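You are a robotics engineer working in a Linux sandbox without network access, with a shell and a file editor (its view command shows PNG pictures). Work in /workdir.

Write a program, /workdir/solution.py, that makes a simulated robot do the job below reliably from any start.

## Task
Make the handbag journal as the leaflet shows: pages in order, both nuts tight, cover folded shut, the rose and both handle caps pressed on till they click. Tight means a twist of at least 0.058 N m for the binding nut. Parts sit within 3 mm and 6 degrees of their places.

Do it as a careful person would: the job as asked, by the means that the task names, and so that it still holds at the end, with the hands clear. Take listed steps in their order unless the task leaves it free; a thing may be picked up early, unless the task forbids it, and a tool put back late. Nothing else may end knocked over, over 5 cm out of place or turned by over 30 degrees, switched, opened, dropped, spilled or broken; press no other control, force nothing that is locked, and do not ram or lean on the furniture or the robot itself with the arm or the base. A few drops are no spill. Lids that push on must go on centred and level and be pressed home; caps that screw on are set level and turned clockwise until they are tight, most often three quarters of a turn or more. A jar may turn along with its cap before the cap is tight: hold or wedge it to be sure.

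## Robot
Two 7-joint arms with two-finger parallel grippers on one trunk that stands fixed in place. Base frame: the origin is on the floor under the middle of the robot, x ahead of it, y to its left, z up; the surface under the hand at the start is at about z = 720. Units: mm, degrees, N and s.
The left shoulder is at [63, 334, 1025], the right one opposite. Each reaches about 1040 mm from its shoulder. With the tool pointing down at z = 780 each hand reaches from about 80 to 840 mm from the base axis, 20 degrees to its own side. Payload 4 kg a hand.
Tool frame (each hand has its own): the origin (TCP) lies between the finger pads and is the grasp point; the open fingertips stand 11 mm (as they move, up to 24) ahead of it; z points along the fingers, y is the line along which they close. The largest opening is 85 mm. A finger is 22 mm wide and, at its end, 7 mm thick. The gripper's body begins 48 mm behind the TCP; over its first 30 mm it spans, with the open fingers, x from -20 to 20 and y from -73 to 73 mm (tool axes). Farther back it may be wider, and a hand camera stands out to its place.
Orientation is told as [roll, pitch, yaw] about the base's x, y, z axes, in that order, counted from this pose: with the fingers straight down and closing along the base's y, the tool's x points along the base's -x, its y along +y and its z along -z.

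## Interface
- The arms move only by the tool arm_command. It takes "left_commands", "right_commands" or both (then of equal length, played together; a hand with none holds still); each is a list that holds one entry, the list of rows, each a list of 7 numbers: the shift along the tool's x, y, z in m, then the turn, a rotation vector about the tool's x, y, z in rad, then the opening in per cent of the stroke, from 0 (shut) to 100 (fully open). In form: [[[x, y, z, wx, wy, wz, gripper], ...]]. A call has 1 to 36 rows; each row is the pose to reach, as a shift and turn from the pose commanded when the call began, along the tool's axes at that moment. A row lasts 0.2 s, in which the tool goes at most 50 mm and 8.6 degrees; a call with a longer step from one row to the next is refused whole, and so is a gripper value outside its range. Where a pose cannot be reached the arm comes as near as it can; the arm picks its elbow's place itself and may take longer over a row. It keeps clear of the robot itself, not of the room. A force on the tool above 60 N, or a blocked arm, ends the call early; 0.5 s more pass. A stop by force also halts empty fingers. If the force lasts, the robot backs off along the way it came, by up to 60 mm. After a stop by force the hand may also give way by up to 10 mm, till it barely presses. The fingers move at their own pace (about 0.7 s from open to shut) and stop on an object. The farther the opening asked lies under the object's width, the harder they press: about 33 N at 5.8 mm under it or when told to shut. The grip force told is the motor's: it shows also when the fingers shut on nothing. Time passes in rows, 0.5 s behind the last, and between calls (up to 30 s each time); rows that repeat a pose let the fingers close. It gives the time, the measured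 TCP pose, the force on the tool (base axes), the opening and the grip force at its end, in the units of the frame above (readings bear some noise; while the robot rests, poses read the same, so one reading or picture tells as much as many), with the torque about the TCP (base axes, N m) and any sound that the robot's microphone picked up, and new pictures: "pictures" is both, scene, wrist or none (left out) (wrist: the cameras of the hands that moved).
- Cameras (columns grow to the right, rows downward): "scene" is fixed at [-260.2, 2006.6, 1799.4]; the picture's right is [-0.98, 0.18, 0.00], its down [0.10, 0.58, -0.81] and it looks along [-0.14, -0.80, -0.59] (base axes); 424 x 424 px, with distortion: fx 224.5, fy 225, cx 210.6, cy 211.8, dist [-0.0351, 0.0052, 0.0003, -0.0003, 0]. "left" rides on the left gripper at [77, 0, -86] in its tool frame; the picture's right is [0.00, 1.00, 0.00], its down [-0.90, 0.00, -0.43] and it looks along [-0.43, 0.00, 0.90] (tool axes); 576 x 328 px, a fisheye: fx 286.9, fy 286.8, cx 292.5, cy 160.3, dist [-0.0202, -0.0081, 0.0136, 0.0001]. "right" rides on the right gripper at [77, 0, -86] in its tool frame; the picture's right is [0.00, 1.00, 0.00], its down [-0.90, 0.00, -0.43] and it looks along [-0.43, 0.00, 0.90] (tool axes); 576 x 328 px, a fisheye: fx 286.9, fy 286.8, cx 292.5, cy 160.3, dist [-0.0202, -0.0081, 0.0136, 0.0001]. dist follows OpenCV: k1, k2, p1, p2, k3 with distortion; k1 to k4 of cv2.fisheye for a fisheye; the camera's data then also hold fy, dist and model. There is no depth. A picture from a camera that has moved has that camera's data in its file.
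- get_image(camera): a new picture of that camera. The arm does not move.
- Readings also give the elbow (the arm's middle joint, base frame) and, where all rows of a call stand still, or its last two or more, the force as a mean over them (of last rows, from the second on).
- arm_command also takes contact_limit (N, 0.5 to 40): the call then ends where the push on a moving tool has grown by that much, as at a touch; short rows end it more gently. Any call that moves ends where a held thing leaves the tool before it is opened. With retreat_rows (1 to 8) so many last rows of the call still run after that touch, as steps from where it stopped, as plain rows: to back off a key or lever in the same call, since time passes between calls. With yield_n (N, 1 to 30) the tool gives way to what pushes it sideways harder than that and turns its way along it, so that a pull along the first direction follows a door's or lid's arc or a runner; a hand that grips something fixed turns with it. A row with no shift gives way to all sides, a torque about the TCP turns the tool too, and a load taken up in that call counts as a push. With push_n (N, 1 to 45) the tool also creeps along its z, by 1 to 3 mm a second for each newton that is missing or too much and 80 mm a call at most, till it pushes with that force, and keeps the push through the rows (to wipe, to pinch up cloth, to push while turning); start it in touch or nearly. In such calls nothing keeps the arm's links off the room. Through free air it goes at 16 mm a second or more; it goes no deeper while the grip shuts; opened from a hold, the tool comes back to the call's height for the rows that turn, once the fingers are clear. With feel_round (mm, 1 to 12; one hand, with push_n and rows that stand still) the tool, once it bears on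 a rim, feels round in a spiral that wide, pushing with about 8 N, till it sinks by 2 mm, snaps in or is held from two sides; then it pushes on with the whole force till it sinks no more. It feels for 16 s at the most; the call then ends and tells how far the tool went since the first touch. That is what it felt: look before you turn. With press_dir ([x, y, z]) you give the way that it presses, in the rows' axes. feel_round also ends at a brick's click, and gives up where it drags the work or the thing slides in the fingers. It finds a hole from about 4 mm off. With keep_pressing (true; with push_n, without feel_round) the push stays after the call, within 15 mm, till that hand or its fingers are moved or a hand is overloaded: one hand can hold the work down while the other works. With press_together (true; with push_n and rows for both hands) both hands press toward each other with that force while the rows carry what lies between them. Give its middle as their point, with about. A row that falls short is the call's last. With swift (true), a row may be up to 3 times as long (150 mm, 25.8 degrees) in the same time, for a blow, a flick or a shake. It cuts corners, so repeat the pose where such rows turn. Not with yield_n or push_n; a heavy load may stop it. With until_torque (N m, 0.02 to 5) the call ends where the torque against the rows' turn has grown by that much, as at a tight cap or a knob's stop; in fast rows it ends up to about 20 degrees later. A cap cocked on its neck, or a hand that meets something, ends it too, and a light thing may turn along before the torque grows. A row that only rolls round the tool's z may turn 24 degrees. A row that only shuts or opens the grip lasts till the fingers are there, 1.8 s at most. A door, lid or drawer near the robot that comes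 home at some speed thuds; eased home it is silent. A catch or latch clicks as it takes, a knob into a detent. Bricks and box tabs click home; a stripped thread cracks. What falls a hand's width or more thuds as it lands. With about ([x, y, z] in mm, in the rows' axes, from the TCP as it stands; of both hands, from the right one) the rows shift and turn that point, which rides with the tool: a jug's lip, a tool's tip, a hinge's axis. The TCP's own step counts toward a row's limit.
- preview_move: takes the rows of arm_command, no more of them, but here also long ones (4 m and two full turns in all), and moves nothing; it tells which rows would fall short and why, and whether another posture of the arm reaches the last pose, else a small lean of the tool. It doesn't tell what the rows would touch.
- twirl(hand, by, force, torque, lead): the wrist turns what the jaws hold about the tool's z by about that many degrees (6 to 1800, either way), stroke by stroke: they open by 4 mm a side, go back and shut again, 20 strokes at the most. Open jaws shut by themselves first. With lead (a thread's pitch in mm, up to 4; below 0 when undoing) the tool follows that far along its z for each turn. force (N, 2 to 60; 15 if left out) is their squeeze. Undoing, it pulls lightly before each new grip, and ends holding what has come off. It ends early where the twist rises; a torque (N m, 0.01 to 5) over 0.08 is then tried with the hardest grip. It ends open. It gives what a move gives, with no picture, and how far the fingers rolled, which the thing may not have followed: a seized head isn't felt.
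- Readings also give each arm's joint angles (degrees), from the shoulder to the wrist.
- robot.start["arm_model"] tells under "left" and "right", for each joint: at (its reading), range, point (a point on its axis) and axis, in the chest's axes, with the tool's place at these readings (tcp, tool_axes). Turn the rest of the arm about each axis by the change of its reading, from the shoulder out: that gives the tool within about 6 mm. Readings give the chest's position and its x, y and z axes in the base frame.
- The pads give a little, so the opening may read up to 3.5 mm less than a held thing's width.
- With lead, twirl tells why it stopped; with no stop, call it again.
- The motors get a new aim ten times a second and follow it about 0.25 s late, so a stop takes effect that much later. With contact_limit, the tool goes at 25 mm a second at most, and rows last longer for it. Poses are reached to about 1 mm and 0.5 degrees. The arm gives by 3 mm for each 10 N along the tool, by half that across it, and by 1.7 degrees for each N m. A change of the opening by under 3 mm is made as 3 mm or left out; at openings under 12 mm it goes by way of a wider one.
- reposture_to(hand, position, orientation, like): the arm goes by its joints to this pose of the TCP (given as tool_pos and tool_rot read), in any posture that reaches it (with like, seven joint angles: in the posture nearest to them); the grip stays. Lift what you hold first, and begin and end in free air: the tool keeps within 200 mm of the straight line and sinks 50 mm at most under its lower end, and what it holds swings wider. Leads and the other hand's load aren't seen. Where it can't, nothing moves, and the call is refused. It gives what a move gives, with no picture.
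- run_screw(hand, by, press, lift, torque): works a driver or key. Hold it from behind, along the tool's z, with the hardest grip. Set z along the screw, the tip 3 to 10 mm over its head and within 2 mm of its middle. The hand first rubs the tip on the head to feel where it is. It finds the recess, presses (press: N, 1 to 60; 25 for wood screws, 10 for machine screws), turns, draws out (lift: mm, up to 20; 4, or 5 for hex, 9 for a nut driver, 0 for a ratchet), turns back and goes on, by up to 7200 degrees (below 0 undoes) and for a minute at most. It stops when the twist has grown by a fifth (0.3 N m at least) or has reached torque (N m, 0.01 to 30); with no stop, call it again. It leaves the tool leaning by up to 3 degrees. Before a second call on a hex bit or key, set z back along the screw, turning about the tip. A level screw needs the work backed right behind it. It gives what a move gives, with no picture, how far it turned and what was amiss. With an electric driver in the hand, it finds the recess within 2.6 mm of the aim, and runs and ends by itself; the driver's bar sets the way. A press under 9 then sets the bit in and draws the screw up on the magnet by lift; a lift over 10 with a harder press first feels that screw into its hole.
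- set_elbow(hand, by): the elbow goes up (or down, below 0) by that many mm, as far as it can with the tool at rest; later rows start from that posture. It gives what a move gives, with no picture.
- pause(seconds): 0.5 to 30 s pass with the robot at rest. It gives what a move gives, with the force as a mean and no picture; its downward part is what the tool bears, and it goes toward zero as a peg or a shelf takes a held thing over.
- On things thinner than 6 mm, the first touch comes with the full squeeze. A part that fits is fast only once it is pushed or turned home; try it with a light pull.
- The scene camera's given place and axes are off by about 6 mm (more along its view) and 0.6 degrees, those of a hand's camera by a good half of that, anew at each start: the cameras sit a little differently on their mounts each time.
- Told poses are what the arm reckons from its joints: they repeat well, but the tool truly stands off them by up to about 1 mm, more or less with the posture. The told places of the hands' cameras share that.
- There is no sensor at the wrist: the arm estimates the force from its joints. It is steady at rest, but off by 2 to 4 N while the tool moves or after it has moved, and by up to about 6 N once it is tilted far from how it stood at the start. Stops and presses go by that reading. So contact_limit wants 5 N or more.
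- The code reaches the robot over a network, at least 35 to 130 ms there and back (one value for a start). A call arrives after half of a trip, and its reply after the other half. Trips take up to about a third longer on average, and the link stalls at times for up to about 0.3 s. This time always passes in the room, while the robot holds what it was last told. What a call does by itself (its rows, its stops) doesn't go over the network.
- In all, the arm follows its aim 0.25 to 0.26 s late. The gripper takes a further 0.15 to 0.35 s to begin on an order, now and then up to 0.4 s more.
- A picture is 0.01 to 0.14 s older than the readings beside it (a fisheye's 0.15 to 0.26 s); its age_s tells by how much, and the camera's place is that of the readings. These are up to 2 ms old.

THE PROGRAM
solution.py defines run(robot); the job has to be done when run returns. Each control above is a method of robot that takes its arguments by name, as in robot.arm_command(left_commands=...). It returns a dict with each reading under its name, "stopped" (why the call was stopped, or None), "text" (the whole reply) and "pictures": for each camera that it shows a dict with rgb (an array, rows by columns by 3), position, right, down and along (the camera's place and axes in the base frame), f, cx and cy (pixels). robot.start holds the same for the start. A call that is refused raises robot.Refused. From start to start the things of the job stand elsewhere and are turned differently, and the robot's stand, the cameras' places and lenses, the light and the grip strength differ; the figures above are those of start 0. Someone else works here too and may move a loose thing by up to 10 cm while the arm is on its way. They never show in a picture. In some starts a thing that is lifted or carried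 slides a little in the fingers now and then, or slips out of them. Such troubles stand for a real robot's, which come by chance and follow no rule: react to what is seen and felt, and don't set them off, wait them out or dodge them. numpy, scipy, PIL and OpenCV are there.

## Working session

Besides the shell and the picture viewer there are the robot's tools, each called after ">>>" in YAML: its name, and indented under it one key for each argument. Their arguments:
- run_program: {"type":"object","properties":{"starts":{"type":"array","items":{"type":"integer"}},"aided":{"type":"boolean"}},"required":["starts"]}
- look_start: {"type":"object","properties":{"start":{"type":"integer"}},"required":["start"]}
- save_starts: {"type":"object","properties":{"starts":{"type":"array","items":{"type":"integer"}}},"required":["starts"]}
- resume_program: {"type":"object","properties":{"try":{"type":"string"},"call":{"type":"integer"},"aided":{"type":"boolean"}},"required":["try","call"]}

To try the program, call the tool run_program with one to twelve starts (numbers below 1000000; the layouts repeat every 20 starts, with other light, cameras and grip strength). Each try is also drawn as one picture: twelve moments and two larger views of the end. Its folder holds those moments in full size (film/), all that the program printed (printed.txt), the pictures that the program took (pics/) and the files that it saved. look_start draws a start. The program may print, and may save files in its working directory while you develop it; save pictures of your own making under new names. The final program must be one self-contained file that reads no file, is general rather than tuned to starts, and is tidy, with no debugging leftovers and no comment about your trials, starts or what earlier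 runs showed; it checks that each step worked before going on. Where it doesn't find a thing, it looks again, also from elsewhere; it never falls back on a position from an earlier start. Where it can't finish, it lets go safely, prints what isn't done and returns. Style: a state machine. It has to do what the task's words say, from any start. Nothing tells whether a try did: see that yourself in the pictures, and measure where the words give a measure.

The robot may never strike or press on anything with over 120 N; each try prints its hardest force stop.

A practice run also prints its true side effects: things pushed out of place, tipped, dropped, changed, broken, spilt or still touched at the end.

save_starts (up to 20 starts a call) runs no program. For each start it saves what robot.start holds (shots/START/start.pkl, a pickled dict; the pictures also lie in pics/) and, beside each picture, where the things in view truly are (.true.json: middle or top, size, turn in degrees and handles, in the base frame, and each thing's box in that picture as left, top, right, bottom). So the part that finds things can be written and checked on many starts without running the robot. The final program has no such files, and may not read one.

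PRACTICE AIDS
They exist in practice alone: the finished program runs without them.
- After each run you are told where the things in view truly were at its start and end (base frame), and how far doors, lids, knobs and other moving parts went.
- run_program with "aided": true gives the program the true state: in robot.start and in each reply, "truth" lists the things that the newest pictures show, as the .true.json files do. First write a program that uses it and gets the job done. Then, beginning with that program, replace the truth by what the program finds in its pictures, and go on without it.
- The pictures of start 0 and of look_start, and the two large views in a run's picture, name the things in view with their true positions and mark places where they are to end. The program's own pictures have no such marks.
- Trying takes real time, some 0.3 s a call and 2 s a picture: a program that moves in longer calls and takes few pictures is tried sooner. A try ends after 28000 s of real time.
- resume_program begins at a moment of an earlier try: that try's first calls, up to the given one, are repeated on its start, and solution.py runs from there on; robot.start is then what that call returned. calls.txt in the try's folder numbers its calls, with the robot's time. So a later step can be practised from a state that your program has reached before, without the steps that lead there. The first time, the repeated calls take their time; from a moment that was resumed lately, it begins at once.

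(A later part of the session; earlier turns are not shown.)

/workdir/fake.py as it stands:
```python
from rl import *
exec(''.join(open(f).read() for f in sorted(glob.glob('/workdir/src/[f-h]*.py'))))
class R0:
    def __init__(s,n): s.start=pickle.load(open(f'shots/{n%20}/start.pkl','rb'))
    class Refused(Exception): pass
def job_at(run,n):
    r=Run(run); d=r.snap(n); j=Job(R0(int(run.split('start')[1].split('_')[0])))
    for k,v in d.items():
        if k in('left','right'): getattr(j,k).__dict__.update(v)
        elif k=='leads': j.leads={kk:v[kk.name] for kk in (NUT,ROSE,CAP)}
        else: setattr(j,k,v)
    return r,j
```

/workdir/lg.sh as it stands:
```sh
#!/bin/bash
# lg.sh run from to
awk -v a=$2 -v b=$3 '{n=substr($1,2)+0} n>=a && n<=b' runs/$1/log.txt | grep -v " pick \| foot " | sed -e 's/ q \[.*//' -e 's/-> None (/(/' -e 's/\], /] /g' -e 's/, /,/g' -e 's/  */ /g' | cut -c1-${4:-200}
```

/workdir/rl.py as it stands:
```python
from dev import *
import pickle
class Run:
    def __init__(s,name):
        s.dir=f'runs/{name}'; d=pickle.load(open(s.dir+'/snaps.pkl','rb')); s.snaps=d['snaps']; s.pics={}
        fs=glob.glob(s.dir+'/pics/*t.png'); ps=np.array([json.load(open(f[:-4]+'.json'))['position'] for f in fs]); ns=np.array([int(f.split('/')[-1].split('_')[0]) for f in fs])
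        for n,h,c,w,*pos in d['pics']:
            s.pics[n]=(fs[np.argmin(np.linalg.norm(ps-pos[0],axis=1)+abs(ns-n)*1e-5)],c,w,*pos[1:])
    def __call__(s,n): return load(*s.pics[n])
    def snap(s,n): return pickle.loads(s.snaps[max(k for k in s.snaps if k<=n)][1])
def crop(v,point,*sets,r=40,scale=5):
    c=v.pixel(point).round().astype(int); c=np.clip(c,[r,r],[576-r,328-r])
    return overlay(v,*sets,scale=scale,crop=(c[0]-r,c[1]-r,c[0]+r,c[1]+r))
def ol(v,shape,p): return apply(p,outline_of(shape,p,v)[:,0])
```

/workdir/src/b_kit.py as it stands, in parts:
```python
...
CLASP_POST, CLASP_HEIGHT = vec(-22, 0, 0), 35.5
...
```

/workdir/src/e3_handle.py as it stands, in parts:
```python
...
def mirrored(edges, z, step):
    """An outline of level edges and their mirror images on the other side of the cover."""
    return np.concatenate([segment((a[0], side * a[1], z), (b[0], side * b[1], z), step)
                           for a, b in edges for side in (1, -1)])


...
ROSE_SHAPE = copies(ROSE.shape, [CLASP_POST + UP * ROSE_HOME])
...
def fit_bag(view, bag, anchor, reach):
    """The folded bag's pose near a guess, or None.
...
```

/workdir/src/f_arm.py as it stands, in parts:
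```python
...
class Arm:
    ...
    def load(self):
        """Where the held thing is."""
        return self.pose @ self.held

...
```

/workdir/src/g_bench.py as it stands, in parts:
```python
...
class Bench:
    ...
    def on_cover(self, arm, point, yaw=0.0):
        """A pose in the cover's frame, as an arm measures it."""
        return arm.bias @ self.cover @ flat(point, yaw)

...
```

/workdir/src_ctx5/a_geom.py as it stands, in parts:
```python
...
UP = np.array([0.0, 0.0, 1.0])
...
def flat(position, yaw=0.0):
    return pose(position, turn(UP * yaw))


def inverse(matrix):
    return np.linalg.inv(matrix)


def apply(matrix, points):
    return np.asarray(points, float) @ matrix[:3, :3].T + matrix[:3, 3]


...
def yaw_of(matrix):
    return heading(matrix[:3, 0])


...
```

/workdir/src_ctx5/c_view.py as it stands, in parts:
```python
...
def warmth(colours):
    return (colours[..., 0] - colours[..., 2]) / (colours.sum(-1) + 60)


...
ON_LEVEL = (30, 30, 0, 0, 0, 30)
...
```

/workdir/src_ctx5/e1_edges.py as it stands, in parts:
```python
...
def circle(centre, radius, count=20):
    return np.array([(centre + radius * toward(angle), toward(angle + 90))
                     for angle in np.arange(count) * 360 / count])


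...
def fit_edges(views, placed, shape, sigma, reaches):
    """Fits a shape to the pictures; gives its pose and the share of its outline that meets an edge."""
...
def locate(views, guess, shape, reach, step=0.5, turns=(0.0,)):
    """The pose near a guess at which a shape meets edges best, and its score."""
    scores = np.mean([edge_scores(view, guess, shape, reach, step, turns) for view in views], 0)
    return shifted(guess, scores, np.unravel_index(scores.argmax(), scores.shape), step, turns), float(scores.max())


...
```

```bash
cd /workdir && cat > t.py <<'EOF'
from fake import *
import copy
T6=((513.2,48.7,734.8),90.1); T7=((501.2,-74,734.8),91.1)
OUT=np.concatenate([mirrored([((47, 75.9), (-12, 60.2)),((50.2,1),(50.2,74))], 25.8, 2.0),mirrored([((-51.7, 1), (-51.7, 48))],27.8,2.0)])
for run,n,p in (('024_start6',200,T6),('024_start6',213,T6),('024_start6',228,T6),('024_start6',242,T6),('024_start6',264,T6),('024_start6',296,T6),('024_start7',227,T7),('024_start7',248,T7),('024_start7',263,T7),('024_start7',279,T7),('024_start7',295,T7)):
    v=Run(run)(n); g=flat(*p); b=fit_bag(v,g,ROSE_SHAPE if n not in(200,227) else ear_shape,12)
    w=copy.copy(v); w.rgb=np.dstack([100+300*warmth(v.rgb)]*3).astype(np.float32)
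    out=[]
    for vv in (v,w):
        for E in (mirrored([((-51.7, 1), (-51.7, 48))],27.8,1.0),mirrored([((50.2,1),(50.2,74))],25.8,1.0),mirrored([((47, 75.9), (-12, 60.2))], 25.8, 1.0)):
            c,m=fit_edges([vv],b,lambda e:E,(3,3,0,0,0,3),(2.5,1.5,1)); out.append(round(yaw_of(c),2) if m>.4 else None)
    print(n,round(yaw_of(b),2),out, round(yaw_of(fit_edges([w],b,lambda e:OUT,ON_LEVEL,(2.5,2,1.5))[0]),2))
EOF
python3 t.py
```

```text
200 90.13 [85.84, 90.04, 93.47, None, 90.04, 85.62] 90.06
213 90.01 [89.79, None, 90.04, 89.8, None, 90.02] 89.79
228 90.14 [89.97, None, 89.99, 89.95, None, 89.99] 89.95
242 90.46 [90.1, 89.46, 90.95, 90.43, 90.14, 91.22] 91.13
264 88.6 [88.57, 88.12, 89.57, 88.93, 88.64, 89.68] 89.58
296 90.2 [90.01, 89.94, 90.45, 90.09, 89.91, 90.32] 90.8
227 91.1 [88.88, 90.41, 86.75, 88.3, 90.93, 87.1] 90.95
248 90.46 [90.05, None, 91.25, 90.87, None, 91.14] 90.85
263 91.05 [90.91, None, 91.3, 90.84, None, 90.95] 90.83
279 90.96 [90.94, None, 90.14, 90.75, None, 90.75] 90.74
295 91.09 [91.1, None, 89.91, 91.01, None, 90.83] 90.99
```

```bash
cd /workdir && cat > t.py <<'EOF'
from fake import *
RING=np.concatenate([circle(0*UP,8.2,32)])
for s,calls in ((6,(158,182)),(7,(187,209)),(0,(195,221)),(11,(338,368)),(16,(337,)),(18,(359,389)),(13,(304,334))):
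    r,j=job_at(f'024_start{s}',calls[0])
    fs=sorted(glob.glob(r.dir+'/pics/*t.png'))
    for c,arm,z in zip(calls,(j.left,j.right),(26.2,28.4)):
        pk=sorted(glob.glob(r.dir+f'/peek_*close_panel_{arm.name}.jpg'))[arm.side<0]; im=cv2.imread(pk).astype(int)
        f=min((f for f in fs if arm.name in f),key=lambda f:abs(cv2.imread(f)[::8,::8]-im[::8,::8]).mean())
        v=load(f,arm.correction,0.); out=[]
        p,sc=locate([v],j.on_cover(arm,CLASP_POST+UP*z),lambda e:RING,5)
        print(s,arm.name,apply(inverse(arm.bias@j.cover),p[:3,3]).round(1),round(sc,2))
EOF
python3 t.py; ./lg.sh 024_start7 88 97 200 | head; ./lg.sh 024_start18 126 140 170 | grep -v locate| head -12
```

```text
6 left [-17.    5.   26.2] 0.09
6 right [-26.5  -1.5  28.4] 0.47
7 left [-16.9   4.9  26.2] 0.13
7 right [-24.1  -3.   28.4] 0.46
0 left [-16.8   3.8  26.2] 0.17
0 right [-19.2  -3.7  28.4] 0.12
11 left [-19.2   4.9  26.2] 0.1
11 right [-24.8   3.2  28.4] 0.09
16 left [-17.3   4.8  26.2] 0.13
18 left [-17.9   4.9  26.2] 0.14
18 right [-24.4   4.   28.4] 0.11
13 left [-17.8   4.3  26.2] 0.11
13 right [-23.9   3.1  28.4] 0.15
[88 173s] fit_page V88 ([500.0,-53.4,747.2] 91.1,0.0) -> ([500.7,-53.5,747.5] 90.6,0.1)
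[88 173s] == STACK_PAGES real 193
[91 177s] fit_page V91 ([333.7,36.7,737.8] 90.9,0.0) -> ([333.9,36.7,737.4] 90.9,0.1)
[93 180s] left touch ([293.9,36.1,761.5] 0.9,180.0) ([293.9,36.1,752.5] 0.9,180.0) -> False ([294.1,36.0,752.9] 0.8,179.7) w 67.2 F [-1.1,0.0,0.8]
[94 182s] left grip 52.0 ([294.1,35.9,753.1] 0.8,179.7) w 53.6 F [-1.1,-0.1,0.9]
[95 183s] ! arm_command stopped in row 3 (left hand): the held thing left the tool; the commanded pose is now the measured one
[95 183s] XX Trouble the left arm stopped: stopped in row 3 (left hand): the held thing left the tool; the commanded pose is now the measured one
[96 184s] left grip 56.1 ([293.5,35.3,800.1] 0.8,179.9) w 56.4 F [-1.6,-0.9,0.9]
[97 185s] == STACK_PAGES real 204
[128 256s] fit_part ['V125','V128'] nut [611.79,368.91,732.0] -> [([611.2,369.2,725.9] 0.0,0.0),0.52]
[131 262s] fit_edges ['V131','V125','V128'] -> [([611.2,369.0,725.8] -165.0,0.0),0.91]
[133 265s] left touch ([611.2,369.0,761.6] 15.0,180.0) ([611.2,369.0,751.6] 15.0,180.0) -> False ([611.9,368.1,751.6] 14.9,180.0) w 30.0 F [-1.2,-0.8,2.1]
[134 266s] left grip 11 ([611.9,368.2,751.8] 14.9,179.5) w 10.7 F [-1.0,-1.5,1.6]
[134 266s] XX Trouble the fingers did not close on the part
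[135 268s] left grip 16.7 ([611.9,368.2,751.8] 14.9,179.5) w 16.8 F [-0.9,-1.6,1.6]
[136 269s] == SET_NUTS real 277
[139 273s] leads nut V139 [(1.27,645,303),(1.16,695,313),(0.5,501,367),(0.43,495,223),(0.41,579,142),(0.31,722,143)]
```

```bash
cd /workdir && wc -l src/*.py && cat src/a_geom.py src/b_kit.py src/c_view.py
```

```text
  135 src/a_geom.py
   48 src/b_kit.py
  156 src/c_view.py
  135 src/d_cover.py
  169 src/e1_edges.py
  120 src/e2_parts.py
   96 src/e3_handle.py
  256 src/f_arm.py
  416 src/g_bench.py
  308 src/h_job.py
 1839 total
"""Assembles the handbag journal with two arms and their hand cameras.

Units are mm, degrees and N. A pose is a 4 x 4 matrix in the base frame.
"""
from collections import Counter
from enum import Enum

import cv2
import numpy as np
from scipy import ndimage
from scipy.optimize import least_squares, linear_sum_assignment
from scipy.spatial.transform import Rotation

# ---------------------------------------------------------------- geometry

UP = np.array([0.0, 0.0, 1.0])
TOOL_DOWN = np.diag([-1.0, 1.0, -1.0])


def vec(*values):
    return np.array(values, float)


def norm(v):
    return float(np.linalg.norm(v))


def unit(v):
    return np.asarray(v, float) / (np.linalg.norm(v, axis=-1, keepdims=True) + 1e-12)


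def wrap(angle, period=360.0):
    return (angle + period / 2) % period - period / 2


def turn(rotvec):
    return Rotation.from_rotvec(rotvec, degrees=True).as_matrix()


def rotvec_of(matrix):
    return Rotation.from_matrix(matrix[:3, :3]).as_rotvec(degrees=True)


def heading(v):
    return float(np.degrees(np.arctan2(v[1], v[0])))


def toward(angle):
    return vec(np.cos(np.radians(angle)), np.sin(np.radians(angle)), 0)


def pose(position, rotation=np.eye(3)):
    matrix = np.eye(4)
    matrix[:3, :3], matrix[:3, 3] = rotation, position
    return matrix


def flat(position, yaw=0.0):
    return pose(position, turn(UP * yaw))


def inverse(matrix):
    return np.linalg.inv(matrix)


def apply(matrix, points):
    return np.asarray(points, float) @ matrix[:3, :3].T + matrix[:3, 3]


def moved(matrix, shift):
    return pose(matrix[:3, 3] + shift, matrix[:3, :3])


def raised(matrix, by):
    return moved(matrix, UP * by)


def at_height(matrix, z):
    return raised(matrix, z - matrix[2, 3])


def yaw_of(matrix):
    return heading(matrix[:3, 0])


def tilt_of(matrix):
    return float(np.degrees(np.arccos(np.clip(matrix[2, 2], -1, 1))))


def levelled(matrix):
    return flat(matrix[:3, 3], yaw_of(matrix))


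def gap(a, b):
    """Distance and angle between two poses."""
    return norm(a[:3, 3] - b[:3, 3]), norm(rotvec_of(inverse(a) @ b))


def swing(a, b):
    """Rotation vector of the shortest turn from direction a to direction b."""
    axis = np.cross(a, b)
    return unit(axis) * np.degrees(np.arctan2(norm(axis), np.dot(a, b)))


def tool(yaw, lean=(0, 0, 0)):
    """Tool orientation: pointing down, turned by yaw, then leant by a rotation vector."""
    return turn(lean) @ turn(UP * yaw) @ TOOL_DOWN


def yaw_and_lean(matrix):
    lean = swing(-UP, matrix[:3, 2])
    return yaw_of(turn(-lean) @ matrix[:3, :3] @ TOOL_DOWN), lean


def plane_grid(x0, x1, y0, y1, step, z=0.0):
    x, y = np.meshgrid(np.arange(x0, x1 + step / 2, step), np.arange(y0, y1 + step / 2, step),
                       indexing="ij")
    return np.stack([x, y, np.full(x.shape, float(z))], -1)


def inside(polygon, points):
    """Which points lie within a polygon in the x-y plane."""
    x, y = points[..., 0], points[..., 1]
    result = np.zeros(x.shape, bool)
    for (ax, ay), (bx, by) in zip(polygon, np.roll(polygon, 1, 0)):
        if ay != by:
            result ^= ((ay > y) != (by > y)) & (x < ax + (y - ay) * (bx - ax) / (by - ay))
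    return result


def finger_reach(width):
    """How far the fingertips stand ahead of the TCP; the fingers swing as they close."""
    return 24.3 - 57.15 * (1 - np.sqrt(1 - (width / 114.3 - 0.094) ** 2))


# ---------------------------------------------------------------- the kit

TABLE_Z = 720.0
BOARD_Z = TABLE_Z + 6
BLOCK_Z = BOARD_Z + 8
BLOCK_SIZE = (231.0, 160.0)
CARD = 1.6

# The cover's frame: origin on top of the back panel's middle, x toward the front panel.
SPINE_HINGE, SPINE_WIDTH, FRONT_LENGTH = 51.0, 26.0, 98.0
STRIP_HINGE, STRIP_WIDTH, FLAP_LENGTH = -51.0, 28.0, 58.0
HALF_OUTLINE = [(175, 50.5), (77, 76.5), (51, 76.5), (-18, 59), (-23.5, 76.5), (-43.5, 76.5),
                (-46, 51), (-79, 50), (-130, 47), (-137, 39)]
COVER_OUTLINE = np.array(HALF_OUTLINE + [(x, -y) for x, y in HALF_OUTLINE[::-1]], float)
FRONT_EYELET, FLAP_EYELET = 149.6, -107.6
CLASP_POST, CLASP_HEIGHT = vec(-22, 0, 0), 35.5
BINDING_POSTS, BINDING_HEIGHT = (vec(39, 35, 0), vec(39, -35, 0)), 22.5
EAR_PINS, PIN_HEIGHT = (vec(-34, 68, 0), vec(-34, -68, 0)), 15.0
EYELETS = (vec(FRONT_EYELET, 0, 0), vec(FLAP_EYELET, 0, 0))
POST_POINTS = [post + UP * z for posts, height in (([CLASP_POST], CLASP_HEIGHT), (BINDING_POSTS, BINDING_HEIGHT),
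                                                   (EAR_PINS, PIN_HEIGHT))
               for post in posts for z in np.linspace(0, height + 3, 4)]
SEAT_ON_BLOCK = -17.0

# The print: a lattice of rings and daisies, laid out afresh on each panel (from x, to x, a ring).
PRINT_PITCH = 31.0
PRINT_PANELS = ((-137, -79, (-109.7, 11.15)), (-79, -51, (-51.0, 42.2)), (-51, 51, (-42.0, 46.9)),
                (51, 77, (77.0, 16.6)), (77, 175, (82.9, 47.6)))

# A page's frame: origin on top of its middle, x toward the holes.
PAGE_COLOURS = {"kraft": (215, 170, 112), "yellow": (229, 200, 90), "green": (128, 201, 154),
                "cream": (246, 242, 223), "pink": (251, 199, 212)}
PAGE_ORDER = ("kraft", "yellow", "green", "cream", "pink")
PAGE_WIDTH, PAGE_LENGTH, PAGE_THICK = 54.0, 112.0, 3.0
PAGE_HOLES, PAGE_HOLE_RADIUS = (vec(18, 35, 0), vec(18, -35, 0)), 3.1
PAGE_SEAT = 21.0
PAGE_Z = BLOCK_Z + PAGE_THICK

# The handle's frame: origin midway between its eyelets' centres, x away from its arc.
HANDLE_RADIUS, HANDLE_LEG, EYELET_THICK = 68.0, 30.0, 6.0
BEAD_RADIUS, BEAD_PITCH = 4.5, 9.2
HANDLE_APEX = vec(-HANDLE_RADIUS - HANDLE_LEG, 0, 0)
HANDLE_SEAT = flat((EAR_PINS[0][0], 0, EYELET_THICK / 2))

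# Heights of a part's foot over the back panel.
NUT_LOOSE, NUT_TIGHT, ROSE_HOME, CAP_HOME = 19.0, 15.0, 28.3, 6.0
NUT_PITCH = 0.8

# ---------------------------------------------------------------- pictures

CAMERA_MOUNT = pose((77, 0, -86), turn((0, -25.5, 0)) @ turn(UP * 90))


class View:
    """One picture of a hand camera, with its fisheye model and the hand's pose and opening.

    The correction is the mount's error: a shift and a turn in the camera's axes,
    and the focal length's error in per cent.
    """

    def __init__(self, picture, hand, width, correction):
        self.picture, self.hand, self.width = picture, hand, width
        self.rgb = np.asarray(picture["rgb"], np.float32)
        self.centre = vec(picture["cx"], picture["cy"])
        self.dist = np.asarray(picture["dist"], float)
        self.correct(correction)

    def correct(self, correction):
        self.frame = self.hand @ CAMERA_MOUNT @ pose(correction[:3], turn(correction[3:6]))
        self.position = self.frame[:3, 3]
        self.focal = vec(self.picture["f"], self.picture["fy"]) * (1 + correction[6] / 100)

    def _stretch(self, angle):
        return np.polyval([*self.dist[::-1], 1.0], angle * angle)

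    def pixel(self, points):
        q = (np.asarray(points, float) - self.position) @ self.frame[:3, :3]
        radius = np.hypot(q[..., 0], q[..., 1]) + 1e-9
        angle = np.minimum(np.arctan2(radius, q[..., 2]), 1.5)
        return q[..., :2] * (angle * self._stretch(angle) / radius)[..., None] * self.focal + self.centre

    def ray(self, pixels):
        m = (np.asarray(pixels, float) - self.centre) / self.focal
        radius = np.linalg.norm(m, axis=-1) + 1e-9
        angle = radius
        for _ in range(5):
            angle = radius / self._stretch(angle)
        q = np.concatenate([m * (np.sin(angle) / radius)[..., None], np.cos(angle)[..., None]], -1)
        return q @ self.frame[:3, :3].T

    def on_plane(self, pixels, point, normal=UP):
        rays = self.ray(pixels)
        return self.position + rays * (np.dot(point - self.position, normal) / (rays @ normal))[..., None]

    def free(self):
        """The pixels that neither the hand's own fingers nor the lens's rim cover."""
        if not hasattr(self, "_free"):
            rows, columns = self.rgb.shape[:2]
            mask = np.zeros((rows, columns), np.uint8)
            cv2.circle(mask, tuple(int(c) for c in self.centre), 305, 1, -1)
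            mask[:2], mask[-8:], mask[:, :2], mask[:, -2:] = 0, 0, 0, 0
            half, tip = self.width / 2, finger_reach(self.width)
            for side in (1, -1):
                pad = [(x, side * y, z) for x in (-13, 13) for y, z in
                       ((half - 1.5, tip + 2), (half + 10, tip + 2), (half + 20, tip - 20),
                        (half - 1.5, tip - 42))]
                link = [(x, side * y, z) for x in (-18, 18) for y, z in
                        ((half + 2, tip - 32), (half + 32, tip - 30), (72, -62), (8, -62))]
                for corners in (pad, link):
                    hull = cv2.convexHull(self.pixel(apply(self.hand, corners)).round().astype(np.int32))
                    cv2.fillConvexPoly(mask, hull, 0)
            self._free = mask
        return self._free

    def overhead(self, z, step, reach=1.1):
        """The level plane at a height as the picture shows it: its points, colours and what is in sight."""
        radius = step * round(reach * (self.position[2] - z) / step)
        grid = plane_grid(-radius, radius, -radius, radius, step, z) + self.position * [1, 1, 0]
        return (grid, *self.sample(grid))

    def read(self, pixels):
        """The colours at a 2-D array of pixels, and which of them show the room."""
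        columns, rows = np.float32(pixels[..., 0]), np.float32(pixels[..., 1])
        colours = cv2.remap(self.rgb, columns, rows, cv2.INTER_CUBIC, borderMode=cv2.BORDER_REPLICATE)
        return np.maximum(colours, 0), cv2.remap(self.free(), columns, rows, cv2.INTER_NEAREST) > 0

    def sample(self, points):
        return self.read(self.pixel(points))


def blur(image, sigma):
    return cv2.GaussianBlur(np.asarray(image, np.float32), (0, 0), sigma)


def redness(colours):
    return (colours[..., 0] - colours[..., 1]) / (colours.sum(-1) + 60)


def warmth(colours):
    return (colours[..., 0] - colours[..., 2]) / (colours.sum(-1) + 60)


def detail(image, seen, fine, broad):
    """An image less its surroundings, of which only the parts in sight count."""
    weight = seen.astype(np.float32)
    return (blur(image, fine) - blur(image * weight, broad) / (blur(weight, broad) + 1e-3)) * weight


def correlate(image, template):
    return cv2.filter2D(np.float32(image), -1, np.float32(template), borderType=cv2.BORDER_CONSTANT)


def best_match(image, grid, template, turns, excused=None):
    """The pose on an image's grid at which a square template matches best, and its score."""
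    size, best = template.shape[0], (None, -np.inf)
    for angle in turns:
        turned = cv2.warpAffine(template, cv2.getRotationMatrix2D((size // 2, size // 2), angle, 1),
                                (size, size))
        score = correlate(image, turned)
        if excused is not None:
            score /= 1 - correlate(excused, abs(turned))
        if score.max() > best[1]:
            best = flat(grid[np.unravel_index(score.argmax(), score.shape)], angle), float(score.max())
    return best


def peaks(score, spacing, least):
    """The cells at which a map has its local maxima, the highest first."""
    cells = np.argwhere((score == ndimage.maximum_filter(score, 2 * spacing + 1)) & (score > least))
    return sorted(map(tuple, cells), key=lambda cell: -score[cell])


def vertex(before, peak, after):
    """Offset of a parabola's peak from the middle of three samples."""
    return np.clip(0.5 * (before - after) / (before + after - 2 * peak - 1e-9), -0.6, 0.6)


def mark_errors(marks, placed):
    """By how many pixels marks (view, places on a thing, pixels) miss with the thing at a pose."""
    return np.concatenate([(view.pixel(apply(placed, places)) - pixels).ravel() for view, places, pixels in marks])


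def adjust(start, errors, sigma):
    """The pose near start that makes errors(pose) least; sigma (shift, turn) holds it near."""
    sigma = np.asarray(sigma, float)
    free = sigma > 0

    def candidate(x):
        step = np.zeros(6)
        step[free] = x
        return pose(start[:3, 3] + step[:3], turn(step[3:]) @ start[:3, :3])

    def residuals(x):
        e = errors(candidate(x)) / 0.5
        return np.concatenate([e / (1 + e * e / 4) ** 0.25, x / sigma[free]])

    return candidate(least_squares(residuals, np.zeros(free.sum()), method="lm", max_nfev=120).x)


ON_LEVEL = (30, 30, 0, 0, 0, 30)
NEAR_LEVEL = (30, 30, 5, 0.3, 0.3, 30)
ANY_WAY = (30, 30, 10, 8, 8, 30)
```

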